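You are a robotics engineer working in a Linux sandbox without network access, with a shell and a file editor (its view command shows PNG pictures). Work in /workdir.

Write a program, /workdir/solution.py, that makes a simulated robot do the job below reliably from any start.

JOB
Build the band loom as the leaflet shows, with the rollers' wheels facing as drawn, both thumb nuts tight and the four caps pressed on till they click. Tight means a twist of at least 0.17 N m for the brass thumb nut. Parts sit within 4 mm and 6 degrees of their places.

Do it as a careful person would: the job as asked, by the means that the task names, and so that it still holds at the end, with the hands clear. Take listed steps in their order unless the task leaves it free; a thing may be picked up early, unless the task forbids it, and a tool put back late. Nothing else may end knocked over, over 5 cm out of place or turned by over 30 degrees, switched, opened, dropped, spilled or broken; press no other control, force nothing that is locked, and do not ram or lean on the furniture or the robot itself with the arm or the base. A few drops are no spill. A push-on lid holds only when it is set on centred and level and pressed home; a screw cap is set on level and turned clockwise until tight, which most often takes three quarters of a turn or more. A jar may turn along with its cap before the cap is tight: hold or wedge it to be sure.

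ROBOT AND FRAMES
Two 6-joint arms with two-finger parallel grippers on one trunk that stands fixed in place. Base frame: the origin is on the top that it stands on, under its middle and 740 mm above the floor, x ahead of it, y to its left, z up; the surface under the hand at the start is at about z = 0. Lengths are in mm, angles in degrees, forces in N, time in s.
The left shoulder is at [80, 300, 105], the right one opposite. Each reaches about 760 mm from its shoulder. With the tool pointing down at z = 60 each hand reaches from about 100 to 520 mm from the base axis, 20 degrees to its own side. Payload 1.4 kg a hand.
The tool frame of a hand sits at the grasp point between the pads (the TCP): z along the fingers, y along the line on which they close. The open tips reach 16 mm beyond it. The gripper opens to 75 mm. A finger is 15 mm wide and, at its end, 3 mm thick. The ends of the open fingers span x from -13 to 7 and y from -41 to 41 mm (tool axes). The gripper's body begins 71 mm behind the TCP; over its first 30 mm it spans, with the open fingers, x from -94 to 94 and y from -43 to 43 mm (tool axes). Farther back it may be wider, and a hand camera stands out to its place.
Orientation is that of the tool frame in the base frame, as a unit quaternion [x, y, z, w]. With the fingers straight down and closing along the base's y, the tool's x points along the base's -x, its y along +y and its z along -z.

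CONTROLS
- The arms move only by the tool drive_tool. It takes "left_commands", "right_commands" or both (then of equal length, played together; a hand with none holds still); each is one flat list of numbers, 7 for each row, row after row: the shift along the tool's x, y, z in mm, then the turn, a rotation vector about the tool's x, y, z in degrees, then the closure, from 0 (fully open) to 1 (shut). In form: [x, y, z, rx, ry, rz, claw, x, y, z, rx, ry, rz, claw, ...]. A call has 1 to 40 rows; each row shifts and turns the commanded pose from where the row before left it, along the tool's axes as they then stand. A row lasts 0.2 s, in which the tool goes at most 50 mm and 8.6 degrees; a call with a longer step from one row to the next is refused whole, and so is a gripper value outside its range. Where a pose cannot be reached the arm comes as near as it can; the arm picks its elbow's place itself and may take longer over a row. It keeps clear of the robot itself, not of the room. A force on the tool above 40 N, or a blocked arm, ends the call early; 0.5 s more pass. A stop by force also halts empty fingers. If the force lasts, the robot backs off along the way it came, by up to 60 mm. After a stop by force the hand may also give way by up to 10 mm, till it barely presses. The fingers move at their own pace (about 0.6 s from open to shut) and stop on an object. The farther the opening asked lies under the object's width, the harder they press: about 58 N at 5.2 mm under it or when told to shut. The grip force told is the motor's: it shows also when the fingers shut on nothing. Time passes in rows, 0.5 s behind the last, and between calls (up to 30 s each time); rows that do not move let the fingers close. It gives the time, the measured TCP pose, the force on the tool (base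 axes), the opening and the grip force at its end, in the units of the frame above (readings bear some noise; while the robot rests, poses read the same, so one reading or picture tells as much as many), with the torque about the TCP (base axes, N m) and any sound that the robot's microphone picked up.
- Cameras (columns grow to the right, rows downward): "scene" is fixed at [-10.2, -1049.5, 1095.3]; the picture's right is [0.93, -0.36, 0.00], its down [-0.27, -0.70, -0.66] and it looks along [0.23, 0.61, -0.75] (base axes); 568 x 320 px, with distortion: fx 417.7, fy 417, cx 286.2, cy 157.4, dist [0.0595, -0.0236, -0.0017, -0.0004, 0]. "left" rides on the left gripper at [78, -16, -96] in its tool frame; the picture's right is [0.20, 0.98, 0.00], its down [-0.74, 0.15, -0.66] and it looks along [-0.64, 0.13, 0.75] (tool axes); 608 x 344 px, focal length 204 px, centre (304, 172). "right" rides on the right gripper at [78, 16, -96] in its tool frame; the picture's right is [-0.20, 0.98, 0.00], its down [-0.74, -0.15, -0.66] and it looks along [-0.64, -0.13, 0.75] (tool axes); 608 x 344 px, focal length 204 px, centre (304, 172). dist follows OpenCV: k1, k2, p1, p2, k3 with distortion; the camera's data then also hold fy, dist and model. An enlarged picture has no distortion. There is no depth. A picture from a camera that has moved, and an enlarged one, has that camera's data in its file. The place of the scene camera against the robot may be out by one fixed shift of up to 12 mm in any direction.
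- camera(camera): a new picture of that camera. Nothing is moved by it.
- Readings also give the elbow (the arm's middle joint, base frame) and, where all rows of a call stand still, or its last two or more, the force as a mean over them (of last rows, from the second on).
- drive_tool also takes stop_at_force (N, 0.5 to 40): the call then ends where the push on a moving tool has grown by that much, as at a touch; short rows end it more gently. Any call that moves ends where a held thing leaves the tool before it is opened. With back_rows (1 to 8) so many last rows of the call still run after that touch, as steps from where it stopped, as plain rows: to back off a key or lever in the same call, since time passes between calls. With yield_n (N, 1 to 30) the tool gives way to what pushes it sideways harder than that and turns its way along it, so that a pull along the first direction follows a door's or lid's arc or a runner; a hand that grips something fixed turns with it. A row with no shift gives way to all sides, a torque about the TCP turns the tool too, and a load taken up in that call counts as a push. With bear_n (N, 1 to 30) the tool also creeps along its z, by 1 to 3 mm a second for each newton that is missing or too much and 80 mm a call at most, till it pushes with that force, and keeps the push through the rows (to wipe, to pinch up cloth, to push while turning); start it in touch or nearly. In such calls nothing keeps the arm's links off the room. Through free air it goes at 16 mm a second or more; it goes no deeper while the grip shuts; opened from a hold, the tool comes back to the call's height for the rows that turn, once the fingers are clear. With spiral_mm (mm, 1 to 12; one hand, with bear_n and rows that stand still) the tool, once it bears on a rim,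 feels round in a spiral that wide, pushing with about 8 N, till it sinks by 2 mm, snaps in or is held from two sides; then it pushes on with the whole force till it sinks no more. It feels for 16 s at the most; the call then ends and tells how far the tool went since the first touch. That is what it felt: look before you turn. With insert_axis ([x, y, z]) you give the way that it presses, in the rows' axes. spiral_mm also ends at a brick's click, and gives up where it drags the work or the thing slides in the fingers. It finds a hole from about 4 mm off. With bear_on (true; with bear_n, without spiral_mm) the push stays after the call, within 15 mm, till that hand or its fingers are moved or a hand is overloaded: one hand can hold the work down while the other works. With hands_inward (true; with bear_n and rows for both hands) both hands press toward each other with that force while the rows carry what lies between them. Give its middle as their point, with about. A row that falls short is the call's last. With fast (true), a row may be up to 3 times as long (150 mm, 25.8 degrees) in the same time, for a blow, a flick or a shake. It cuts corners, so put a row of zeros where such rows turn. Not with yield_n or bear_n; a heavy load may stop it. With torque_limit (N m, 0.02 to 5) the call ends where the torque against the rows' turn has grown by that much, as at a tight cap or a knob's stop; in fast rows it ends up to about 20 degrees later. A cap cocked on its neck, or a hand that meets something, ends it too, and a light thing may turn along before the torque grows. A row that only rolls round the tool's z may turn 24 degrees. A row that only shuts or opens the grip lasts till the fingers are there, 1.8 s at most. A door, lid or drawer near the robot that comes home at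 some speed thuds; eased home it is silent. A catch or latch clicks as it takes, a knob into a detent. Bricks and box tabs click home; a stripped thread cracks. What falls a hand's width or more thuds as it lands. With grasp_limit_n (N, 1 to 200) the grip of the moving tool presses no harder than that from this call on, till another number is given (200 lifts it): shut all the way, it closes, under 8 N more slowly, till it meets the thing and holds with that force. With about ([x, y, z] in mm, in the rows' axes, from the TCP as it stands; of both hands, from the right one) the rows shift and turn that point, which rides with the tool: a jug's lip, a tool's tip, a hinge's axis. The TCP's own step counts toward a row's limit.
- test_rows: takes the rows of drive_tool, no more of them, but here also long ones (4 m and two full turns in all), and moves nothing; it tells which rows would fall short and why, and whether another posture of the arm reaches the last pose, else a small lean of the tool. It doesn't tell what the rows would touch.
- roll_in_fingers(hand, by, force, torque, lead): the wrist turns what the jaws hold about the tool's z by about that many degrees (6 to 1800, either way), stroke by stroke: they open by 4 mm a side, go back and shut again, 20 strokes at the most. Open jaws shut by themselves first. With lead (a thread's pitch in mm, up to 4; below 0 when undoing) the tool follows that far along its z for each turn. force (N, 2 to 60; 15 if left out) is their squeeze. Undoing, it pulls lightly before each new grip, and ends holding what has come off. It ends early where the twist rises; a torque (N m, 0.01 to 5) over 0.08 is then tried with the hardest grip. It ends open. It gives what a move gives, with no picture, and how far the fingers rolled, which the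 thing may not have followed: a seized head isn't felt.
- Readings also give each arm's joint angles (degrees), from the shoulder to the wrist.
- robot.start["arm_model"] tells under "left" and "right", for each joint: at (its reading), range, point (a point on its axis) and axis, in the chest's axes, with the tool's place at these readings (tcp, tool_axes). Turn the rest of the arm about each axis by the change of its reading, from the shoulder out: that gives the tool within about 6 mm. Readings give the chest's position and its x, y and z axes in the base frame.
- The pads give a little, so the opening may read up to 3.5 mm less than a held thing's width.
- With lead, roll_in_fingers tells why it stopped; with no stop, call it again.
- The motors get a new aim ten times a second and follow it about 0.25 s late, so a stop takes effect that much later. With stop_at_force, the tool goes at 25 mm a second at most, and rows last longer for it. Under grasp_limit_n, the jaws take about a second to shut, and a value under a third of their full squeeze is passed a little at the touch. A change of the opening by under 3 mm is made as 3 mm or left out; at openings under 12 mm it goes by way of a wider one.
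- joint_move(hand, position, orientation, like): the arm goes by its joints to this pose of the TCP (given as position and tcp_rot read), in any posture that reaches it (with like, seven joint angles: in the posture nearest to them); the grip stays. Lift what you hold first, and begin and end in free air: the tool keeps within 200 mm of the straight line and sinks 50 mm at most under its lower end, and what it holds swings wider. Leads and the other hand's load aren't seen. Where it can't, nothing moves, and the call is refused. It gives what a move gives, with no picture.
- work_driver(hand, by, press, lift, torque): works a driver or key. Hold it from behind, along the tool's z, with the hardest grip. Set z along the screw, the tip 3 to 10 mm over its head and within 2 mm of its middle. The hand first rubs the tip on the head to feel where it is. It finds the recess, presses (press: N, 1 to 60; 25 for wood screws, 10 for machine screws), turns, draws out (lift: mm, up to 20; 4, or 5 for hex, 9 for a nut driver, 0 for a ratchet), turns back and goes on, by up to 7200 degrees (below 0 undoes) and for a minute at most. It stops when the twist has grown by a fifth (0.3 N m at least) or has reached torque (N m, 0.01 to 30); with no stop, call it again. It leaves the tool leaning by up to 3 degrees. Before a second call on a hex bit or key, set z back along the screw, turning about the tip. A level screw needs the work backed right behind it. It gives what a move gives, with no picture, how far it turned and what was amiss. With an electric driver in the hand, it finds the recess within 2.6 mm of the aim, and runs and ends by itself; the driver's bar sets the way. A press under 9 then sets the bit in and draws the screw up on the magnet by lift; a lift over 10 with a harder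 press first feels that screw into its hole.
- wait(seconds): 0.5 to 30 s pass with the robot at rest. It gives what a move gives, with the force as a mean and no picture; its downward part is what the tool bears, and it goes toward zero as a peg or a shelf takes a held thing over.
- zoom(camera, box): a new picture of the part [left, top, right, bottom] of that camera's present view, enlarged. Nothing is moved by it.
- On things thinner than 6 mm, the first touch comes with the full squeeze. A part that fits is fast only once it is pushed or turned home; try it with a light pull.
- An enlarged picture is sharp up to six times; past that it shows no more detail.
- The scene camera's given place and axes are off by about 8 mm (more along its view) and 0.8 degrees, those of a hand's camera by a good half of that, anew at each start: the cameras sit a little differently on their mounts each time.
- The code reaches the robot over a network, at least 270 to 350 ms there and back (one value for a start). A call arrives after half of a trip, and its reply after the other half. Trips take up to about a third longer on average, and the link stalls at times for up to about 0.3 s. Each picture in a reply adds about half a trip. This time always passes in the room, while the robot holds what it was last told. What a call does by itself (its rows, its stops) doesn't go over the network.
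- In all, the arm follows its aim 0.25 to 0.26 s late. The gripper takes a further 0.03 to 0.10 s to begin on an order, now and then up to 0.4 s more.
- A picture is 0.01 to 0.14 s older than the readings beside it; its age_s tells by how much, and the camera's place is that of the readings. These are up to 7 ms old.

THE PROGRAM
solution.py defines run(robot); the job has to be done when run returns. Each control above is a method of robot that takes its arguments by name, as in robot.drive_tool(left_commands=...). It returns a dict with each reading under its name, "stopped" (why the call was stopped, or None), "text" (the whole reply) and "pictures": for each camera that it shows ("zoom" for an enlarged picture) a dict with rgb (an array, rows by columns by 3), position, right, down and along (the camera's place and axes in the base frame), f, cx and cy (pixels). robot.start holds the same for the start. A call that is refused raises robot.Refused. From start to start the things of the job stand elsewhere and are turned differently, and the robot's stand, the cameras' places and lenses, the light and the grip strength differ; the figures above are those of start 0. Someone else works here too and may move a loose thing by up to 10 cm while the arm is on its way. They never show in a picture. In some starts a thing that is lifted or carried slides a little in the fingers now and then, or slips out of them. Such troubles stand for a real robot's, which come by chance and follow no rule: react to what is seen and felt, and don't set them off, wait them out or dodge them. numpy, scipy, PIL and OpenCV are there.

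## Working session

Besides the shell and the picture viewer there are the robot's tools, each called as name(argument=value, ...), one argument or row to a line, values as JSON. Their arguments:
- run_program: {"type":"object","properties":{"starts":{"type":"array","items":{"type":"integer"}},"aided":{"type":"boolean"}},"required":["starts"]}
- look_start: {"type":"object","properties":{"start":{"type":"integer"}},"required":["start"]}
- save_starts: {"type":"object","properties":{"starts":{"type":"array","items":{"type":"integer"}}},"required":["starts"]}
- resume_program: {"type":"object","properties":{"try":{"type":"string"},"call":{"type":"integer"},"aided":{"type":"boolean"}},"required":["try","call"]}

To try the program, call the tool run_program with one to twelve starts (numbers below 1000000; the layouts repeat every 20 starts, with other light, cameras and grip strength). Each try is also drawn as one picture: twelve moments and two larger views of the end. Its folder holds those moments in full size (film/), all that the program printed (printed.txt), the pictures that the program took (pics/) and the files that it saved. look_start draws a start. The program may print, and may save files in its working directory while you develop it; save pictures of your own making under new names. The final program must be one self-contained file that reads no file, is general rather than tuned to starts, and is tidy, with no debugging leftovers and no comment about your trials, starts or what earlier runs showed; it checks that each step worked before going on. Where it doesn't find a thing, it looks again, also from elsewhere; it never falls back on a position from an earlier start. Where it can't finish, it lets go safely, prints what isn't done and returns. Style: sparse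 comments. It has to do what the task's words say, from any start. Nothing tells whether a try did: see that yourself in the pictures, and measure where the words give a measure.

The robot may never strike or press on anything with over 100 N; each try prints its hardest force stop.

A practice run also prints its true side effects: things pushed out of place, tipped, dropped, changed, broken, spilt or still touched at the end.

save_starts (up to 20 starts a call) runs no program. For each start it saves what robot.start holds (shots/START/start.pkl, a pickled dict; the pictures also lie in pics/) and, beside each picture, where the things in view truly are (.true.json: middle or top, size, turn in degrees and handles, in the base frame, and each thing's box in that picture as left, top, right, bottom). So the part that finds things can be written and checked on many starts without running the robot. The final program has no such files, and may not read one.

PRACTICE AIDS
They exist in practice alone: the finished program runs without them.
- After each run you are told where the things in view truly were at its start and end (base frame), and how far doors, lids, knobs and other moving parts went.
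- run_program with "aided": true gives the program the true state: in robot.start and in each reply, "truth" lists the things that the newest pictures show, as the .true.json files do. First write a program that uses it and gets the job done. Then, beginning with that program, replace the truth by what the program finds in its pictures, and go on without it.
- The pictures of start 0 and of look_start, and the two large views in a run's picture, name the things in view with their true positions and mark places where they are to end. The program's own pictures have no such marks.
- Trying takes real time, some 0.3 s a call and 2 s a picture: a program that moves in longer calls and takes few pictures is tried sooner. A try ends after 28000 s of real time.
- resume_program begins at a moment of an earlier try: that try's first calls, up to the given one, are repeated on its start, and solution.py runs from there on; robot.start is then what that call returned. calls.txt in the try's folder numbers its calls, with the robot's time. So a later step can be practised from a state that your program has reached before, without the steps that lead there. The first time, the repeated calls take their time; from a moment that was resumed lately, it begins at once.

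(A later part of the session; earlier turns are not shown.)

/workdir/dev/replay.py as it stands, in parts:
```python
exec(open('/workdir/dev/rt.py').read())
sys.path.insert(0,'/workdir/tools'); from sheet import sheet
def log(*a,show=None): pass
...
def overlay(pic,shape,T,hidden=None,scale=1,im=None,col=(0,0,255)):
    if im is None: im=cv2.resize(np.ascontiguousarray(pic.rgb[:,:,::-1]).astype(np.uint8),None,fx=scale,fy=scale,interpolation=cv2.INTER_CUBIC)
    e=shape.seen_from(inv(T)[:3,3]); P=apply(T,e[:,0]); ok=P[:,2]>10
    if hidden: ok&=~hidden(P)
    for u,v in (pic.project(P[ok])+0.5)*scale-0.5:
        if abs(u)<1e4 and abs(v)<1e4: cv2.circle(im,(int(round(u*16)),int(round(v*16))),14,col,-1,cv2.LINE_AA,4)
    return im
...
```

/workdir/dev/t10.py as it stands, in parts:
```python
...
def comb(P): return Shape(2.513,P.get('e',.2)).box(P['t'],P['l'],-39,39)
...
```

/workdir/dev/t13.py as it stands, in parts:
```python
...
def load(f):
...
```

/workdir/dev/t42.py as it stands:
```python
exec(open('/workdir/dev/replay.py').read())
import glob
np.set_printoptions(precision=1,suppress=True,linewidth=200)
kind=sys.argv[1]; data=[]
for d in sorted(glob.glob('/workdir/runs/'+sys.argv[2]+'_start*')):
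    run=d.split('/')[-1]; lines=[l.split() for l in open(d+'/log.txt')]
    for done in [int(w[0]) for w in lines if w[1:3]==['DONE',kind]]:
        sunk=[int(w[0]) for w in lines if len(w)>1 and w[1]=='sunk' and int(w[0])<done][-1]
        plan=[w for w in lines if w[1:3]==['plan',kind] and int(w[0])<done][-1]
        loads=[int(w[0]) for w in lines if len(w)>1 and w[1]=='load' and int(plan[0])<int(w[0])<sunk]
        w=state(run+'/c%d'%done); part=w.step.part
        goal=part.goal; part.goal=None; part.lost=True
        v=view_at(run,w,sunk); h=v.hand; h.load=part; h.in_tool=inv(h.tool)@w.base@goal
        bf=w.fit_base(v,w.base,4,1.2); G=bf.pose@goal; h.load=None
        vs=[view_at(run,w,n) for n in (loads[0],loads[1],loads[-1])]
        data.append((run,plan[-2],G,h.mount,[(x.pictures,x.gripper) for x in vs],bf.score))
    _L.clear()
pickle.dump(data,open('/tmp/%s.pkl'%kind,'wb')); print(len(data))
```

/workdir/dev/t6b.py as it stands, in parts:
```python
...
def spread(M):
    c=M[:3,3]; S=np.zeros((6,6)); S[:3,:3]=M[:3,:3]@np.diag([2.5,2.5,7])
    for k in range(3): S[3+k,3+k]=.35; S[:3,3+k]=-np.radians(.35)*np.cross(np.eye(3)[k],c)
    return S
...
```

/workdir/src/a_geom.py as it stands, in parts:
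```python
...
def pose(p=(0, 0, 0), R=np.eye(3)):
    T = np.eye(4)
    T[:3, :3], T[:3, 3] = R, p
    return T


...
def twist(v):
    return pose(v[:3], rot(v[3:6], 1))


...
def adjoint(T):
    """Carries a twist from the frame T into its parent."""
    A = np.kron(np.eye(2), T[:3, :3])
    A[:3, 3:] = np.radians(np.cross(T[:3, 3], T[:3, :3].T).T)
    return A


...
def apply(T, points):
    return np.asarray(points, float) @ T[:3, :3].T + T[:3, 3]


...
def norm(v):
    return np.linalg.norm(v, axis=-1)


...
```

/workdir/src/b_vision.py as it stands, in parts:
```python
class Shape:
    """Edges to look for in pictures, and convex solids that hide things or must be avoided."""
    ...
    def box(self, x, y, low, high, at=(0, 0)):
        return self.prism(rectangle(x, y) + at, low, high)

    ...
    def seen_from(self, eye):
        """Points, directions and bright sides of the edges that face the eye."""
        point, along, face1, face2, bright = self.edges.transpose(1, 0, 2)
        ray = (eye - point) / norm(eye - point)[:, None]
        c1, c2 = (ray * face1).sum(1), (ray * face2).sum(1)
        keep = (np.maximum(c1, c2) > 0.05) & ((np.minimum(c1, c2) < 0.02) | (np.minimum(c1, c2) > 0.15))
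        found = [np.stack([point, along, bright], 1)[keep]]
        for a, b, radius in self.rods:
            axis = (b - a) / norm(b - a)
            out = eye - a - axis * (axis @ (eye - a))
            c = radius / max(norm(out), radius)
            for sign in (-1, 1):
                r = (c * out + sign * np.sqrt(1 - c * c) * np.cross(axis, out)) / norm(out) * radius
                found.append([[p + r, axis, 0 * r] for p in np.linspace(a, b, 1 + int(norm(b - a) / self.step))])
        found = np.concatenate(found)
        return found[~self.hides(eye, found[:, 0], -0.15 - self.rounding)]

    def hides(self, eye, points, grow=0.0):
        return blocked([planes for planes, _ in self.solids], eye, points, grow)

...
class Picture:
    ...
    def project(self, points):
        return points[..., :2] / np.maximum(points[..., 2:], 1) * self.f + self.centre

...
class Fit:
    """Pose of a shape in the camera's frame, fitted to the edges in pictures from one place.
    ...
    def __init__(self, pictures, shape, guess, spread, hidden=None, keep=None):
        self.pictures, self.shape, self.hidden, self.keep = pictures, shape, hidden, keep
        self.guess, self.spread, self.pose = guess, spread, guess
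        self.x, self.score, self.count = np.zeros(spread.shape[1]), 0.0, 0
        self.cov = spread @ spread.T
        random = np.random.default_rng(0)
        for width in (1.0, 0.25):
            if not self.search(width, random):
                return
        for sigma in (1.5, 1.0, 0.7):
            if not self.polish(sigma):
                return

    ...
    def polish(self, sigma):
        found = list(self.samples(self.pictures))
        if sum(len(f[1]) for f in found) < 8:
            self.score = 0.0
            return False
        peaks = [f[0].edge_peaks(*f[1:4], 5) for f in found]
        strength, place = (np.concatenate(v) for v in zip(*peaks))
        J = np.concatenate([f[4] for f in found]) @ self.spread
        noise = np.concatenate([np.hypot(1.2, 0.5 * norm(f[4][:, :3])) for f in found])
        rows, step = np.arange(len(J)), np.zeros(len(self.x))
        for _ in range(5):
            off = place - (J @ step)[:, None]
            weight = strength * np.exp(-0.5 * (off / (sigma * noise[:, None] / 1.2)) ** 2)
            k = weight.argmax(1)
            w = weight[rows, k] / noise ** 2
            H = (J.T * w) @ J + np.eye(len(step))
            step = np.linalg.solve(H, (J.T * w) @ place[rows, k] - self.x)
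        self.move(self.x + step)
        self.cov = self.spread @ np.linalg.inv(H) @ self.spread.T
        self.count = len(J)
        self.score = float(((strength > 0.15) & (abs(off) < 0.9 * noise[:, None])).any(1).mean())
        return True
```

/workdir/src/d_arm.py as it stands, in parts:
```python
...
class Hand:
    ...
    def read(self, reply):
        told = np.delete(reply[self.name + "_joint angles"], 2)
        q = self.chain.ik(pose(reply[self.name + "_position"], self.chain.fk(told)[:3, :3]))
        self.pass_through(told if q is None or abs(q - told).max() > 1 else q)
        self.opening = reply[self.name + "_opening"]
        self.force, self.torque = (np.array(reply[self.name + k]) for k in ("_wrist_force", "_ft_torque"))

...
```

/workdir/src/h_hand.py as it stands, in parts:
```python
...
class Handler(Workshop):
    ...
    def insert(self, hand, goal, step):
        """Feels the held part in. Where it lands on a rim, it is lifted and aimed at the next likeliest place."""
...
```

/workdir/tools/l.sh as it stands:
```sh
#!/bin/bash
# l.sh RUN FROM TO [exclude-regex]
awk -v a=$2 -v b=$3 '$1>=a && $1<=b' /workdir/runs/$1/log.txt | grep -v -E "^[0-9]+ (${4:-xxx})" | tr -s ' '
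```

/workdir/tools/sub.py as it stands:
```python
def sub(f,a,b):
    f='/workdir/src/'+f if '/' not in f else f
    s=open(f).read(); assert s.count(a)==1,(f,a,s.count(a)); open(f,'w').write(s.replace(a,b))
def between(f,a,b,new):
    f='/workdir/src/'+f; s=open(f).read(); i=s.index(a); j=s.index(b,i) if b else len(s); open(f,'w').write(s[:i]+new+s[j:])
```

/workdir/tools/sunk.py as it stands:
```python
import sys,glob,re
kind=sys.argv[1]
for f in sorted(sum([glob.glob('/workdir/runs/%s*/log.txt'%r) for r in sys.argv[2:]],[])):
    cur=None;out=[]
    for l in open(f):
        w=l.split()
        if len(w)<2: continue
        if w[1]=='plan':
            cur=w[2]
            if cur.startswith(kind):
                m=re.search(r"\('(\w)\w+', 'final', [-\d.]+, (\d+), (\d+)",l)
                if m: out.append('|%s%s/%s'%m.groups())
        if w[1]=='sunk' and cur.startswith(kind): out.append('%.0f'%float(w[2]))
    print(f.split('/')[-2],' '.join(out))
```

```bash
cd /workdir; python3 - <<'E'
import sys; sys.path.insert(0,'/workdir/tools')
from sub import sub
sub('/workdir/src/b_vision.py','''        self.count = len(J)
''','''        self.count, self.quality = len(J), weight.max(1).mean()
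''')
sub('/workdir/src/b_vision.py','''self.x, self.score, self.count = np.zeros(spread.shape[1]), 0.0, 0''','''self.x, self.score, self.quality, self.count = np.zeros(spread.shape[1]), 0.0, 0.0, 0''')
E
cat > dev/t43.py <<'E'
exec(open('/workdir/dev/replay.py').read())
np.set_printoptions(precision=1,suppress=True,linewidth=220)
kind=sys.argv[1]; data=pickle.load(open('/tmp/%s.pkl'%kind,'rb'))
def make(least):
    orig=Shape.__init__
    def init(self,step=3.0,rounding=0.0,l=1): orig(self,step,rounding,least)
    Shape.__init__=init; s={'comb':comb_shape,'post':post_shape,'card':pack_shape}[kind](); Shape.__init__=orig; return s
rules={'score':lambda f,w:w.score>f.score+0.03+3/max(f.count,15),'q.02':lambda f,w:w.quality>f.quality+0.02 and w.count>25,'q.05':lambda f,w:w.quality>f.quality+0.05 and w.count>25}
shapes={k:make(k) for k in (1,8)}
ax={'comb':1,'post':0,'card':0}[kind]; low={'comb':-39.,'post':-46.,'card':-29.}[kind]
for k,rule in itertools.product(shapes,rules):
    shape=shapes[k]; res=[]
    for run,tilt,G,mount,vs,sc in data:
      rng=np.random.default_rng(1)
      for slide in (0,4,8):
        T=mount@G@pose(slide*Z); T=twist(rng.normal(size=6)*(1,0.2,1,0,1,0))@T
        for pics,grip in vs:
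            hidden=lambda P: grip.hides(mount[:3,3],apply(mount,P),1.5)
            def ff(s): return Fit(pics,shape,inv(mount)@T,adjoint(inv(T))@np.diag([2.5*s,.5,2.5*s,.7,3*s,.7]),hidden)
            f,wide=ff(0.6),ff(2.5)
            f=wide if rules[rule](f,wide) else f
            T=mount@f.pose
        d=inv(G)@f.pose
        foot=apply(d,np.array([0,0,low]))-(0,0,low); sg=-np.sign(inv(G)[ax,3])
        res.append(np.array([foot[1-ax],foot[ax]*sg,foot[2],f.score*10]))
    v=np.array(res); print(kind,k,rule,np.median(v,0),np.std(v,0),'>1.5:',(abs(v[:,1])>1.5).reshape(-1,3).mean(0).round(2).tolist(),'z>3',(abs(v[:,2])>3).mean().round(2),flush=True)
E
export OMP_NUM_THREADS=1 OPENBLAS_NUM_THREADS=1; (python3 dev/t43.py post > /tmp/a.txt &  python3 dev/t43.py card; python3 dev/t43.py comb; wait); cat /tmp/a.txt
```

```text
card 1 score [-0.  -0.6  0.   9.4] [0.3 0.7 1.6 0.3] >1.5: [0.0, 0.08, 0.17] z>3 0.11
card 1 q.02 [ 0.  -0.4 -0.2  9.6] [0.2 0.9 1.5 0.3] >1.5: [0.17, 0.17, 0.08] z>3 0.11
card 1 q.05 [-0.  -0.6 -0.1  9.4] [0.3 0.8 1.5 0.3] >1.5: [0.0, 0.08, 0.25] z>3 0.11
card 8 score [-0.1 -0.5  0.   9.3] [0.3 0.9 1.5 0.4] >1.5: [0.08, 0.25, 0.42] z>3 0.14
card 8 q.02 [-0.1 -0.4 -0.3  9.4] [0.3 0.9 1.4 0.4] >1.5: [0.17, 0.25, 0.08] z>3 0.06
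card 8 q.05 [-0.1 -0.5 -0.2  9.4] [0.3 0.8 1.4 0.4] >1.5: [0.08, 0.17, 0.17] z>3 0.06
comb 1 score [ 0.  -0.7  0.8  9.8] [0.5 1.4 1.9 0.3] >1.5: [0.05, 0.32, 0.45] z>3 0.17
comb 1 q.02 [ 0.1 -0.6  0.6  9.8] [0.4 1.1 1.7 0.3] >1.5: [0.09, 0.23, 0.32] z>3 0.11
comb 1 q.05 [ 0.1 -0.6  0.4  9.8] [0.4 1.1 1.6 0.3] >1.5: [0.05, 0.27, 0.27] z>3 0.09
comb 8 score [0.1 0.1 0.8 9.9] [0.4 1.4 1.6 0.3] >1.5: [0.0, 0.18, 0.36] z>3 0.12
comb 8 q.02 [0.1 0.1 0.8 9.9] [0.4 1.5 1.6 0.3] >1.5: [0.05, 0.18, 0.32] z>3 0.14
comb 8 q.05 [0.1 0.1 0.8 9.9] [0.4 1.4 1.6 0.3] >1.5: [0.0, 0.23, 0.32] z>3 0.15
post 1 score [-0.1 -0.7  0.2  9.8] [0.3 1.5 2.4 0.3] >1.5: [0.0, 0.71, 0.54] z>3 0.19
post 1 q.02 [-0.1 -0.2 -0.2  9.8] [0.3 1.3 1.8 0.2] >1.5: [0.08, 0.17, 0.42] z>3 0.06
post 1 q.05 [-0.1 -0.5  0.1  9.8] [0.3 1.6 2.5 0.3] >1.5: [0.04, 0.58, 0.54] z>3 0.18
post 8 score [-0.1 -0.2 -0.1  9.8] [0.3 1.3 2.1 0.2] >1.5: [0.04, 0.33, 0.25] z>3 0.11
post 8 q.02 [-0.1 -0.2 -0.2  9.8] [0.2 0.8 0.8 0.2] >1.5: [0.04, 0.17, 0.08] z>3 0.01
post 8 q.05 [-0.1 -0.2 -0.1  9.8] [0.3 1.  1.1 0.3] >1.5: [0.04, 0.25, 0.17] z>3 0.06
```

```bash
cd /workdir; cat > dev/t43.py <<'E'
exec(open('/workdir/dev/replay.py').read())
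np.set_printoptions(precision=1,suppress=True,linewidth=220)
kind=sys.argv[1]; data=pickle.load(open('/tmp/%s.pkl'%kind,'rb'))
def make(least):
    orig=Shape.__init__
    def init(self,step=3.0,rounding=0.0,l=1): orig(self,step,rounding,least)
    Shape.__init__=init; s={'comb':comb_shape,'post':post_shape,'card':pack_shape}[kind](); Shape.__init__=orig; return s
ax={'comb':1,'post':0,'card':0}[kind]; low={'comb':-39.,'post':-46.,'card':-29.}[kind]
print('y',np.array([(m@G)[1,3] for _,_,G,m,_,_ in data]))
for k,margin,drops in [(8,0.02,(4,8,12)),(8,0.01,(4,8,12)),(1,0.02,(4,8,12))]:
    shape=make(k); res=[]
    for run,tilt,G,mount,vs,sc in data:
      rng=np.random.default_rng(1)
      for slide in (0,3,6,10):
        T=mount@G@pose(slide*Z); T=twist(rng.normal(size=6)*(1,0.2,1,0,1,0))@T
        for pics,grip in vs:
            hidden=lambda P: grip.hides(mount[:3,3],apply(mount,P),1.5)
            def ff(T,s): return Fit(pics,shape,inv(mount)@T,adjoint(inv(T))@np.diag([2.5*s,.5,2.5*s,.7,3*s,.7]),hidden)
            f=ff(T,0.6); o=max([ff(T,2.5)]+[ff(T@pose(-d*Z),0.8) for d in drops],key=lambda f:f.quality)
            f=o if o.quality>f.quality+margin and o.count>25 else f
            T=mount@f.pose
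        d=inv(G)@f.pose
        foot=apply(d,np.array([0,0,low]))-(0,0,low); sg=-np.sign(inv(G)[ax,3])
        res.append(np.array([foot[1-ax],foot[ax]*sg,foot[2],f.score*10]))
    v=np.array(res); print(kind,k,margin,np.median(v,0),np.std(v,0),'>1.5:',(abs(v[:,1])>1.5).reshape(-1,4).mean(0).round(2).tolist(),'z>3',(abs(v[:,2])>3).reshape(-1,4).mean(0).round(2).tolist(),flush=True)
E
export OMP_NUM_THREADS=1 OPENBLAS_NUM_THREADS=1; time (python3 dev/t43.py post > /tmp/a.txt &  python3 dev/t43.py card; python3 dev/t43.py comb; wait); cat /tmp/a.txt
```

```text
y [-0.2 -0.3 -0.1 -0.  -0.2  0.3  0.   0.3  0.1  0.3 -0.3  0.8]
card 8 0.02 [ 0.  -0.3 -0.3  9.3] [0.3 0.6 1.2 0.3] >1.5: [0.17, 0.0, 0.0, 0.0] z>3 [0.08, 0.0, 0.08, 0.0]
card 8 0.01 [ 0.1 -0.2 -0.4  9.4] [0.3 0.6 0.9 0.3] >1.5: [0.08, 0.0, 0.0, 0.0] z>3 [0.08, 0.0, 0.0, 0.0]
card 1 0.02 [ 0.1 -0.3 -0.3  9.6] [0.3 0.9 1.7 0.3] >1.5: [0.17, 0.08, 0.17, 0.17] z>3 [0.08, 0.17, 0.25, 0.08]
y [ 0.4  0.6  0.4 -0.  -0.   0.4  0.2  0.2 -0.   0.1  0.1  0.2  0.3  0.5  0.1  0.9  0.1 -0.4 -0.1  0.3  0.3  0.2]
comb 8 0.02 [0.1 0.1 0.8 9.9] [0.4 1.3 1.7 0.2] >1.5: [0.05, 0.14, 0.23, 0.14] z>3 [0.09, 0.09, 0.23, 0.23]
comb 8 0.01 [ 0.1 -0.   0.8  9.9] [0.4 1.5 1.5 0.2] >1.5: [0.14, 0.14, 0.23, 0.18] z>3 [0.09, 0.09, 0.23, 0.14]
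comb 1 0.02 [ 0.1 -0.7  0.6  9.8] [0.4 0.9 1.5 0.2] >1.5: [0.09, 0.18, 0.18, 0.23] z>3 [0.05, 0.05, 0.18, 0.14]
y [ 0.5 -0.2  0.2 -0.1  0.3 -0.2  0.5 -0.2  0.3 -0.1  0.6  0.   0.  -0.1  0.6 -0.4  0.2 -0.2  0.4 -0.1  0.4 -0.1 -0.1 -0.1]
post 8 0.02 [-0.  -0.2 -0.2  9.9] [0.2 0.8 0.8 0.2] >1.5: [0.04, 0.04, 0.12, 0.08] z>3 [0.0, 0.0, 0.0, 0.04]
post 8 0.01 [-0.  -0.2 -0.3  9.9] [0.2 0.6 0.5 0.2] >1.5: [0.04, 0.04, 0.12, 0.04] z>3 [0.0, 0.0, 0.0, 0.0]
post 1 0.02 [-0.1 -0.2 -0.2  9.9] [0.2 1.1 1.1 0.2] >1.5: [0.08, 0.21, 0.21, 0.21] z>3 [0.0, 0.0, 0.08, 0.08]
real	2m17.577s
user	3m54.535s
sys	0m3.149s
```

```bash
cd /workdir; sed -i 's/(np.minimum(c1, c2) > 0.15))/(np.minimum(c1, c2) > CREASE[0]))/' src/b_vision.py; sed -i '1i CREASE = [0.15]' src/b_vision.py; python3 - <<'E'
s=open('/workdir/dev/t43.py').read()
s=s.replace("for k,margin,drops in [(8,0.02,(4,8,12)),(8,0.01,(4,8,12)),(1,0.02,(4,8,12))]:\n","for k,margin,drops,cr in [(8,0.01,(4,8,12),0.05),(6,0.01,(4,8,12),0.05),(8,0.02,(4,8,12),0.05)]:\n    CREASE[0]=cr\n").replace("print('y'","#")
open('/workdir/dev/t43.py','w').write(s)
E
export OMP_NUM_THREADS=1 OPENBLAS_NUM_THREADS=1; time (python3 dev/t43.py post > /tmp/a.txt &  python3 dev/t43.py card; python3 dev/t43.py comb; wait); cat /tmp/a.txt
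```

```text
card 8 0.01 [ 0.1 -0.  -0.3  9.1] [0.3 0.8 2.5 0.3] >1.5: [0.0, 0.08, 0.08, 0.0] z>3 [0.08, 0.08, 0.17, 0.0]
card 6 0.01 [ 0.1 -0.5 -0.3  9.2] [0.4 0.9 1.1 0.3] >1.5: [0.0, 0.08, 0.08, 0.08] z>3 [0.0, 0.17, 0.0, 0.08]
card 8 0.02 [ 0.  -0.1 -0.3  9.1] [0.3 0.8 2.4 0.3] >1.5: [0.0, 0.08, 0.17, 0.0] z>3 [0.08, 0.08, 0.08, 0.0]
comb 8 0.01 [ 0.1 -0.4  1.1  9.8] [0.4 1.7 1.4 0.2] >1.5: [0.27, 0.27, 0.32, 0.36] z>3 [0.05, 0.05, 0.09, 0.14]
comb 6 0.01 [ 0.1 -0.5  1.1  9.8] [0.4 1.6 1.3 0.3] >1.5: [0.32, 0.27, 0.36, 0.36] z>3 [0.05, 0.09, 0.09, 0.14]
comb 8 0.02 [ 0.1 -0.3  1.1  9.8] [0.4 1.5 1.3 0.2] >1.5: [0.23, 0.27, 0.32, 0.36] z>3 [0.05, 0.05, 0.14, 0.14]
post 8 0.01 [-0.  -0.4  0.1  9.4] [0.3 1.  0.7 0.3] >1.5: [0.08, 0.12, 0.04, 0.25] z>3 [0.0, 0.0, 0.0, 0.04]
post 6 0.01 [-0.1 -0.5  0.1  9.4] [0.3 1.3 1.  0.4] >1.5: [0.17, 0.21, 0.25, 0.25] z>3 [0.0, 0.0, 0.04, 0.08]
post 8 0.02 [-0.  -0.4  0.1  9.4] [0.2 1.  0.7 0.3] >1.5: [0.08, 0.08, 0.04, 0.21] z>3 [0.0, 0.0, 0.0, 0.08]
real	2m56.387s
user	4m28.417s
sys	0m16.413s
```

```bash
cd /workdir; sed -i '1d' src/b_vision.py; sed -i 's/CREASE\[0\]/0.15/' src/b_vision.py; head -3 src/b_vision.py; cat > dev/t46.py <<'E'
exec(open('/workdir/dev/replay.py').read())
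np.set_printoptions(precision=1,suppress=True,linewidth=220)
data=pickle.load(open('/tmp/comb.pkl','rb')); shape=Shape(2.5,0.1,8).box(8,90,-39,39); ims=[]
for run,tilt,G,mount,vs,sc in data:
    pics,grip=vs[1]; hidden=lambda P: grip.hides(mount[:3,3],apply(mount,P),1.5)
    def ff(T,s): return Fit(pics,shape,inv(mount)@T,adjoint(inv(T))@np.diag([2.5*s,.5,2.5*s,.7,3*s,.7]),hidden)
    T=mount@G; fs=[ff(T@pose(-d*Z),0.8) for d in (-8,-4,0,4,8,12)]
    print(run[:11],tilt,' '.join('%.2f:%.1f'%(f.quality,(inv(G)@f.pose)[2,3]) for f in fs))
    if len(ims)<8 and run[:3]=='034':
        p=pics[0]; c=int(p.project(G[:3,3])[0]*2); ims.append(overlay(p,shape,fs[2].pose,hidden,2)[:,c-100:c+100])
cv2.imwrite('view/s.png',np.hstack(ims))
E
python3 dev/t46.py
```

```text
class Shape:
    """Edges to look for in pictures, and convex solids that hide things or must be avoided."""

033_start1 40, 0.57:4.9 0.54:3.7 0.56:0.5 0.56:0.1 0.43:-5.0 0.40:-9.0
033_start12 48, 0.75:1.4 0.74:0.7 0.74:0.1 0.68:-2.8 0.67:-4.6 0.65:-5.3
033_start15 8, 0.87:5.6 0.88:2.9 0.88:0.4 0.87:-2.1 0.84:-4.3 0.74:-6.6
033_start17 40, 0.55:6.3 0.61:3.0 0.68:-0.3 0.67:-0.6 0.57:-3.1 0.45:-10.2
033_start18 32, 0.55:4.9 0.59:1.9 0.59:1.1 0.48:-2.0 0.48:-6.9 0.47:-10.9
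033_start19 32, 0.58:4.4 0.63:1.3 0.63:0.6 0.62:0.0 0.50:-6.1 0.46:-10.7
033_start2 32, 0.57:5.0 0.60:0.7 0.60:-0.1 0.62:-0.2 0.49:-5.1 0.45:-9.6
033_start3 32, 0.59:4.8 0.65:0.9 0.65:0.0 0.65:-0.7 0.48:-6.3 0.48:-9.5
033_start4 40, 0.66:2.5 0.66:1.6 0.64:0.2 0.58:-4.1 0.56:-7.2 0.56:-10.0
033_start7 24, 0.54:5.9 0.64:1.2 0.63:0.2 0.63:-0.7 0.50:-5.5 0.45:-11.7
034_start0 40, 0.54:8.4 0.62:0.3 0.62:-0.0 0.61:-0.4 0.45:-6.4 0.41:-10.3
034_start10 24, 0.60:6.0 0.64:1.4 0.64:0.5 0.62:-0.4 0.52:-6.8 0.51:-9.8
034_start11 48, 0.64:2.2 0.65:1.4 0.64:0.5 0.54:-2.9 0.52:-6.1 0.50:-8.0
034_start13 48, 0.73:1.2 0.78:0.2 0.78:-0.1 0.77:-0.4 0.65:-4.4 0.60:-6.6
034_start14 24, 0.67:5.0 0.73:1.3 0.73:0.1 0.72:-1.0 0.47:-7.4 0.46:-11.7
034_start16 40, 0.54:5.0 0.54:3.9 0.57:0.1 0.56:-0.5 0.47:-5.1 0.44:-9.7
034_start23 32, 0.63:4.7 0.67:0.7 0.68:-0.0 0.68:-0.8 0.54:-5.0 0.49:-10.1
034_start4 40, 0.52:4.7 0.67:1.5 0.65:0.3 0.62:-3.8 0.58:-6.4 0.58:-9.2
034_start5 16, 0.63:6.1 0.64:3.2 0.70:0.5 0.69:-0.8 0.65:-2.2 0.49:-11.4
034_start6 0, 0.80:5.0 0.80:2.8 0.77:0.9 0.75:-0.9 0.70:-2.9 0.51:-11.4
034_start8 16, 0.71:4.8 0.65:3.4 0.64:1.3 0.68:-0.4 0.52:-7.6 0.52:-11.4
034_start9 48, 0.61:2.6 0.65:0.4 0.65:-0.3 0.65:-0.9 0.53:-4.6 0.38:-11.6
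```

View /workdir/view/s.png

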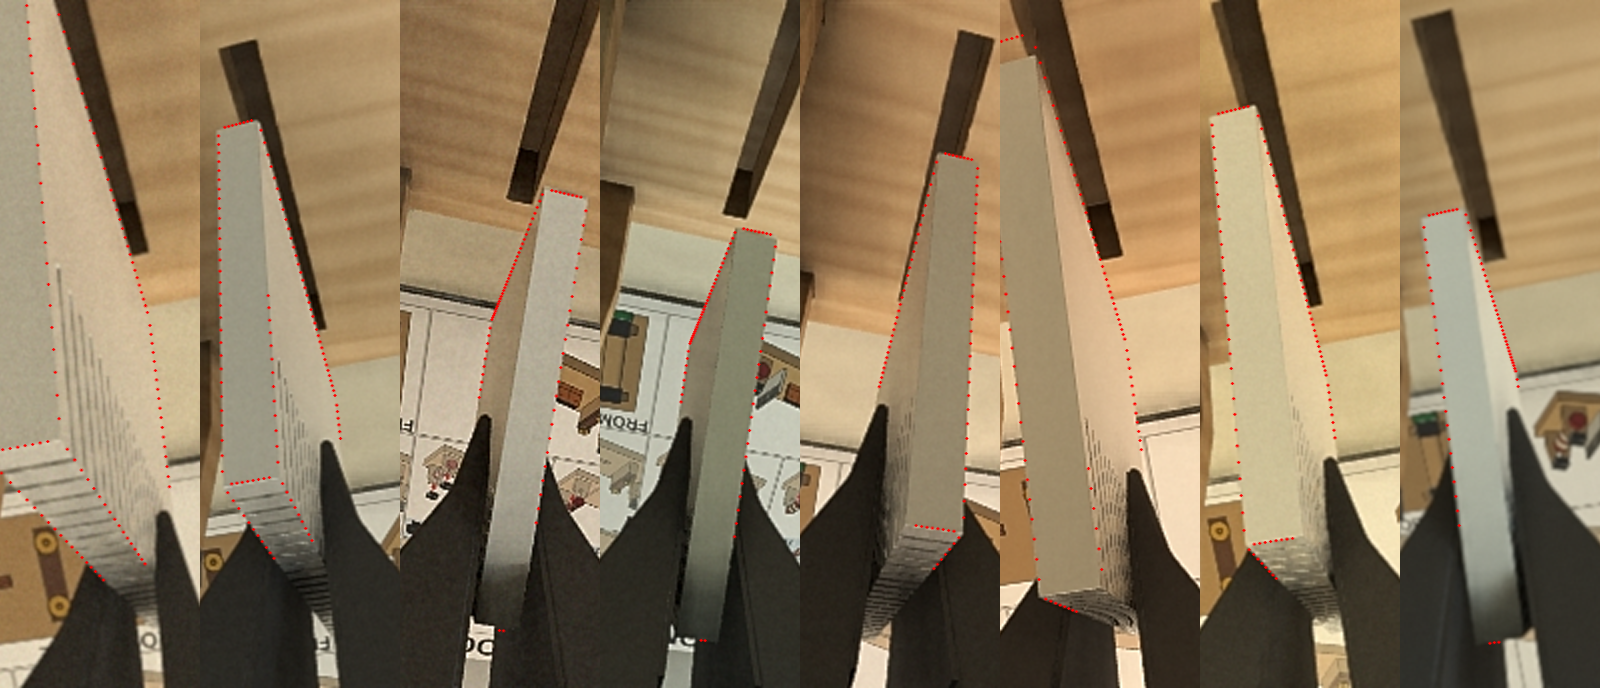

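```bash
cd /workdir; rm /tmp/post.pkl /tmp/card.pkl; sed -i 's/pickle.dump(data,/pickle.dump(data[::max(1,len(data)\/\/16)],/' dev/t42.py; for k in bar green red cap; do python3 dev/t42.py $k '034'; done
cat > dev/t47.py <<'E'
exec(open('/workdir/dev/replay.py').read())
np.set_printoptions(precision=2,suppress=True,linewidth=220)
for kind in sys.argv[1:]:
  data=pickle.load(open('/tmp/%s.pkl'%kind,'rb')); shape={'bar':BAR,'green':GREEN,'red':RED,'cap':CAP}[kind].shape
  for rule in ('score',0.01,0.04):
    res=[]
    for run,tilt,G,mount,vs,sc in data:
      rng=np.random.default_rng(1)
      for slide in (0,3,6):
        T=mount@G@pose(slide*Z); T=twist(rng.normal(size=6)*(1,0.2,1,0,1,0))@T
        for pics,grip in vs:
            hidden=lambda P: grip.hides(mount[:3,3],apply(mount,P),1.5)
            def ff(T,s): return Fit(pics,shape,inv(mount)@T,adjoint(inv(T))@np.diag([2.5*s,.5,2.5*s,.7,3*s,.7]),hidden)
            f=ff(T,0.6)
            if rule=='score': o=ff(T,2.5); f=o if o.score>f.score+0.03+3/max(f.count,15) else f
            else:
                o=max([ff(T,2.5)]+[ff(T@pose(-d*Z),0.8) for d in (4,8)],key=lambda f:f.quality)
                f=o if o.quality>f.quality+rule and o.count>max(15,0.7*f.count) else f
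            T=mount@f.pose
        res.append((inv(G)@f.pose)[:3,3])
    v=np.array(res); e=v-np.median(v,0); print(kind,rule,np.median(v,0),np.std(v,0),'>1.5:',(norm(e[:,:2])>1.5).reshape(-1,3).mean(0).round(2).tolist(),'z>2.5',(abs(e[:,2])>2.5).reshape(-1,3).mean(0).round(2).tolist(),flush=True)
E
export OMP_NUM_THREADS=1 OPENBLAS_NUM_THREADS=1; time (python3 dev/t47.py bar cap > /tmp/a.txt &  python3 dev/t47.py green red; wait); cat /tmp/a.txt
```

```text
12
12
12
48
green score [ 0.23 -0.81  0.28] [0.33 0.75 0.58] >1.5: [0.08, 0.08, 0.08] z>2.5 [0.0, 0.0, 0.0]
green 0.01 [ 0.34 -0.67  0.07] [0.33 0.72 0.88] >1.5: [0.08, 0.08, 0.08] z>2.5 [0.0, 0.0, 0.0]
green 0.04 [ 0.25 -0.79  0.31] [0.35 0.74 0.48] >1.5: [0.08, 0.08, 0.08] z>2.5 [0.0, 0.0, 0.0]
red score [ 0.16 -0.9   0.07] [0.44 0.86 0.75] >1.5: [0.17, 0.08, 0.0] z>2.5 [0.0, 0.0, 0.0]
red 0.01 [ 0.31 -0.01 -1.24] [0.48 1.23 1.11] >1.5: [0.25, 0.17, 0.25] z>2.5 [0.0, 0.0, 0.0]
red 0.04 [ 0.26 -0.73 -0.14] [0.53 1.23 1.13] >1.5: [0.25, 0.25, 0.25] z>2.5 [0.0, 0.0, 0.0]
bar score [-0.08  0.2  -0.1 ] [0.3  0.38 0.4 ] >1.5: [0.0, 0.0, 0.0] z>2.5 [0.0, 0.0, 0.0]
bar 0.01 [-0.1   0.14 -0.18] [0.31 0.38 0.41] >1.5: [0.0, 0.0, 0.0] z>2.5 [0.0, 0.0, 0.0]
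bar 0.04 [-0.09  0.2  -0.11] [0.31 0.37 0.4 ] >1.5: [0.0, 0.0, 0.0] z>2.5 [0.0, 0.0, 0.0]
cap score [-0.31  0.01  1.97] [0.66 0.29 1.58] >1.5: [0.0, 0.0, 0.0] z>2.5 [0.19, 0.25, 0.25]
cap 0.01 [-0.31  0.    2.02] [0.67 0.31 1.69] >1.5: [0.0, 0.0, 0.0] z>2.5 [0.25, 0.25, 0.25]
cap 0.04 [-0.31  0.    1.97] [0.65 0.31 1.63] >1.5: [0.0, 0.0, 0.0] z>2.5 [0.25, 0.25, 0.25]
real	1m41.797s
user	2m28.744s
sys	0m0.645s
```

```bash
cd /workdir; for s in 11 13 9 5 14 16; do python3 tools/sunk.py bar 034_start$s; done; for s in 11 ; do b=$(grep "DONE bar" runs/034_start$s/log.txt | cut -d' ' -f1); tools/l.sh 034_start$s 0 $b "sight|calib|base|detect|trays|racks|load|part|settled|steer" | cut -c1-110; done
```

```text
034_start11 |r17/22 8 8 8 8 8 9 9 8 8 -1
034_start13 |r8/22 9 8 -0
034_start9 |r8/22 6 -0
034_start5 |r24/22 -0
034_start14 |r9/22 8 9 9 9 9 9 9 9 9 21 20 -1
034_start16 |r0/22 0
93 plan bar [ 476. -219. 4.] ('right', 'final', 3.5, 17, 22)
108 shut 20.8 [ 0.66 0.59 0.09 -0.1 0.06 0.13]
116 off [ 1.33 0.14 43.43 0.2 0.28 0.24]
119 off [-1.03 1.13 21.21 0.14 1.1 0.44]
122 off [ 0.2 0.26 26.24 0.01 0.76 0.34]
123 sink 26.24 16.46 0.52 [2.7 3.1 1.3]
124 sink 16.46 8.03 0.4 [3.7 4. 2.5]
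125 sink 8.03 7.72 0.47 [4.9 4.2 6.4]
127 off [-0.07 -0.15 7.88 -0.84 -0.52 0.12]
127 sunk 7.88 [0. 0. 0.] [ 0.13 -0.08 0. ] [0. 0. 0.]
130 off [-0.11 -0.11 15.63 -0.71 -0.42 -0.03]
131 sink 15.63 7.57 0.98 [-0.4 -0.9 1.7]
132 sink 7.57 7.3 0.91 [3. 2.1 8.6]
134 off [-0.09 -0.17 7.69 -0.54 -0.17 -0.11]
134 sunk 7.69 [-1. 0.2 0. ] [ 0.17 -0.1 0. ] [-0.05 0.03 0. ]
137 off [-0.11 -0.17 12.44 -0.66 -0. -0.13]
138 sink 12.44 7.76 1.92 [4. 1.6 6.3]
139 sink 7.76 7.59 1.5 [4. 2.6 9.6]
141 off [-0.02 -0.13 7.72 -0.68 -0.27 0.13]
141 sunk 7.72 [-1. 0.2 0. ] [ 0.15 -0.04 0. ] [-0.51 0.14 0. ]
144 off [ 0.12 -0.21 10.71 -0.18 0.22 0.37]
145 sink 10.71 7.47 0.7 [3.5 2.4 8. ]
146 sink 7.47 7.2 0.4 [3.2 2.5 9. ]
148 off [ 0.09 -0.26 7.75 -0.69 -0.41 0.32]
148 sunk 7.75 [ 1.4 -0.2 0. ] [0.27 0.08 0. ] [-0.87 0.21 0. ]
151 off [ 0.05 -0.13 11.67 -0.42 -0.44 0.17]
154 off [-0.79 -0.14 9.55 -0.03 0.18 -0.68]
157 off [-0.63 -0.07 10.94 -0.35 0.44 -0.01]
158 sink 10.93 7.52 2.01 [5.1 1.7 4.1]
159 sink 7.52 7.46 2.09 [5.3 3.4 6.8]
161 off [-0.09 -0.1 7.94 -0.99 -0.27 -0.07]
161 sunk 7.94 [-1.4 0.2 0. ] [ 0.11 -0.11 0. ] [-0.24 0.06 0. ]
164 off [ 0.14 0.67 19.39 -0.5 -0.59 -0.24]
165 sink 19.39 13.61 0.79 [0.1 0.2 2.3]
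166 sink 13.61 8.34 0.68 [1.2 0.6 4.3]
167 sink 8.34 8.1 0.68 [2. 3.5 9. ]
169 off [ 0.37 0.65 8.54 -0.37 -0.86 0.22]
169 sunk 8.54 [ 1.8 -0.2 0. ] [-0.65 0.35 0. ] [-0.8 0.17 0. ]
172 off [-0.03 0.74 13.34 0.58 -0.47 0.2 ]
175 off [-0.44 -0.7 11.55 0.54 -0.11 -0.03]
176 sink 11.55 8.51 1.63 [-0.7 -0.3 2.5]
177 sink 8.51 8.44 1.63 [3.9 2.6 6.2]
179 off [-0.83 -0.64 8.69 -0.16 -0.64 0.15]
179 sunk 8.69 [ 1.8 -0.2 0. ] [ 0.61 -0.82 0. ] [ 0.34 -0.09 0. ]
182 off [-1.26 -1.32 17.04 -0.91 0.25 0.3 ]
183 sink 17.04 10.12 0.58 [2.2 2.2 2.5]
184 sink 10.12 7.33 0.64 [2.7 2.5 6.2]
185 sink 7.33 7.26 0.66 [3.8 4.1 8.6]
187 off [ 0.25 0.3 8.17 -0.67 -0.52 0.48]
187 sunk 8.17 [-1.8 0.2 0. ] [-0.3 0.23 0. ] [0.75 0.18 0. ]
190 off [ 0.3 0.42 14.14 -0.2 -0.37 0.31]
191 sink 14.14 7.81 1.87 [ 0.5 -1.1 2.9]
192 sink 7.81 7.82 1.83 [ 4.8 2.5 10.2]
194 off [ 0.43 0.48 8.38 -0.68 -0.52 0.25]
194 sunk 8.38 [-1.8 0.2 0. ] [-0.51 0.43 0. ] [-0. 0.13 0. ]
197 off [ 0.29 0.57 12.46 0.08 0.13 0.26]
198 sink 12.46 1.6 1.5 [0.1 1.3 2.5]
199 sink 1.6 -1.2 1.12 [2.1 3.9 7.4]
201 off [ 0.01 -0.08 -0.65 -0.13 0.1 0.86]
201 sunk -0.65 [ 1.8 -0.2 0. ] [ 0.08 0.01 -0. ] [-0.52 0.01 0. ]
206 fitted bar 0.92 65 [ -65.97 -0.22 70.43 0.1 0.13 -179.33]
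206 DONE bar
```

```bash
cd /workdir; for d in runs/03[234]_start*; do r=$(basename $d); b=$(grep "DONE bar" $d/log.txt | cut -d' ' -f1); [ -z "$b" ] && continue; echo -n "$r: "; tools/l.sh $r 0 $b "x" | tr -d '[]' | awk '$2=="off"{o=sprintf("(%.1f,%.1f,%.0f|%.1f,%.1f,%.1f)",$3,$4,$5,$6,$7,$8)} $2=="sunk"{printf "%s ",o} $2=="fitted"{printf "F(%.1f,%.1f;%.1f)", $6+66,$7,($11>90?$11-180:($11<-90?$11+180:$11))}'; echo; done | cut -c1-420
```

```text
033_start0: (-0.5,-0.2,9|0.0,-0.1,-0.2) (-0.1,-0.3,9|0.1,-0.2,-0.3) (0.7,0.7,8|-0.8,-0.3,0.2) (0.4,-0.3,-0|-0.1,-0.2,-0.1) F(-0.2,0.3;-0.1)
033_start1: (-0.3,-0.0,-0|-0.0,-0.3,0.2) F(0.5,0.0;0.2)
033_start12: (0.1,-0.0,-0|-0.2,-0.0,-0.1) F(0.1,-0.1;-0.1)
033_start15: (-0.0,0.4,-0|0.2,-0.5,-0.2) F(-0.1,-0.6;-0.2)
033_start17: (-0.6,0.7,1|-0.7,-0.3,0.0) F(0.5,-0.5;0.3)
033_start18: (-0.6,-0.5,9|-0.5,-0.7,-0.1) (0.6,0.4,9|-0.5,-0.5,0.1) (0.7,0.4,9|-0.4,-0.7,0.0) (-0.5,-0.2,-0|-0.4,-0.3,-0.1) F(0.5,0.0;-0.2)
033_start19: (0.2,0.8,-0|0.0,-0.1,0.1) F(-0.0,-0.4;0.2)
033_start2: (-0.0,0.4,9|-0.5,0.6,0.2) (0.5,0.4,9|-0.4,0.1,0.5) (-0.3,0.2,9|0.0,-0.2,0.2) (-0.6,0.4,9|0.0,-0.2,-0.3) (-0.1,0.2,9|0.0,0.1,0.1) (0.6,0.2,9|-0.2,-0.2,0.4) (0.2,0.2,9|-0.2,-0.4,0.4) (0.1,0.2,9|-0.4,0.1,0.8) (0.6,0.3,9|-0.6,0.4,0.2) (0.7,0.2,9|-0.3,-0.1,-0.3) (-0.1,0.1,9|-0.1,-0.1,-0.3) (0.8,0.1,9|-0.2,-0.2,0.0) (0.5,0.1,9|-0.3,-0.5,0.2) (0.7,0.1,9|-0.2,-0.4,0.1) (0.6,0.1,9|-0.5,-0.8,0.6) (-0.1,0.1,9|-0.4,-
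033_start3: (-0.1,0.6,-0|-0.7,-0.4,-0.1) F(0.3,-0.3;-0.2)
033_start4: (0.3,1.1,9|-0.2,-1.0,0.1) (-0.0,-0.5,9|0.1,-0.5,0.1) (-0.2,-0.1,-0|0.0,0.1,-0.1) F(0.1,-0.3;-0.2)
033_start6: (-0.5,-0.6,0|0.2,0.3,-0.1) F(-0.5,-0.8;-0.0)
033_start7: (0.5,0.0,1|-0.2,-0.7,-0.1) F(-0.3,0.2;-0.1)
034_start0: (-0.1,0.3,-0|-0.1,0.1,0.3) F(0.3,-0.0;0.2)
034_start10: (-0.3,0.1,1|-0.1,-0.4,-0.1) F(0.4,-0.0;-0.1)
034_start11: (-0.1,-0.1,8|-0.8,-0.5,0.1) (-0.1,-0.2,8|-0.5,-0.2,-0.1) (-0.0,-0.1,8|-0.7,-0.3,0.1) (0.1,-0.3,8|-0.7,-0.4,0.3) (-0.1,-0.1,8|-1.0,-0.3,-0.1) (0.4,0.7,9|-0.4,-0.9,0.2) (-0.8,-0.6,9|-0.2,-0.6,0.1) (0.2,0.3,8|-0.7,-0.5,0.5) (0.4,0.5,8|-0.7,-0.5,0.2) (0.0,-0.1,-1|-0.1,0.1,0.9) F(0.0,-0.2;0.7)
034_start13: (0.4,0.8,8|-0.3,-0.8,0.1) (-0.6,-0.8,8|-0.2,-0.8,-0.0) (-0.2,-0.5,-0|-0.1,-0.5,-0.7) F(-0.0,-0.0;-0.7)
034_start14: (-0.1,0.2,8|-0.5,-0.3,-0.0) (-0.4,-0.6,9|0.0,-0.7,0.2) (0.6,0.5,9|-0.6,-0.8,0.0) (-0.4,-0.4,9|0.1,-0.7,0.1) (-0.6,-0.2,9|-0.6,-1.0,-0.2) (0.6,1.2,9|-0.6,-0.5,-0.2) (0.6,-0.4,9|-0.2,-0.7,0.1) (-0.5,-0.5,9|-0.0,-0.8,0.6) (-0.1,-0.4,9|-0.7,-0.8,0.2) (1.8,-2.1,21|0.0,-1.5,0.5) (-1.4,3.2,20|-0.6,0.2,0.0) (-0.8,-1.4,-1|0.0,-0.4,0.7) F(0.3,0.1;0.4)
034_start16: (-0.6,0.8,0|-0.1,-0.2,-0.1) F(0.5,-0.7;-0.1)
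034_start23: (0.4,0.4,-0|-0.0,-0.3,0.2) F(-0.5,-0.7;0.1)
034_start4: (0.5,0.0,0|-0.4,-0.4,-0.1) F(-0.4,0.1;-0.0)
034_start5: (-0.5,-0.2,-0|-0.3,-0.5,-0.2) F(0.1,-1.0;-0.3)
034_start6: (0.1,0.0,-0|-0.1,-0.4,-0.1) F(0.0,-0.2;-0.2)
034_start8: (-0.4,-0.1,-0|0.4,0.3,0.0) F(0.3,0.0;0.0)
034_start9: (-0.5,-0.1,6|-1.1,-0.8,-0.3) (-0.0,0.9,-0|-0.0,-0.0,0.1) F(-0.1,-1.3;0.1)grep: runs/032_start7/log.txt: No such file or directory
```

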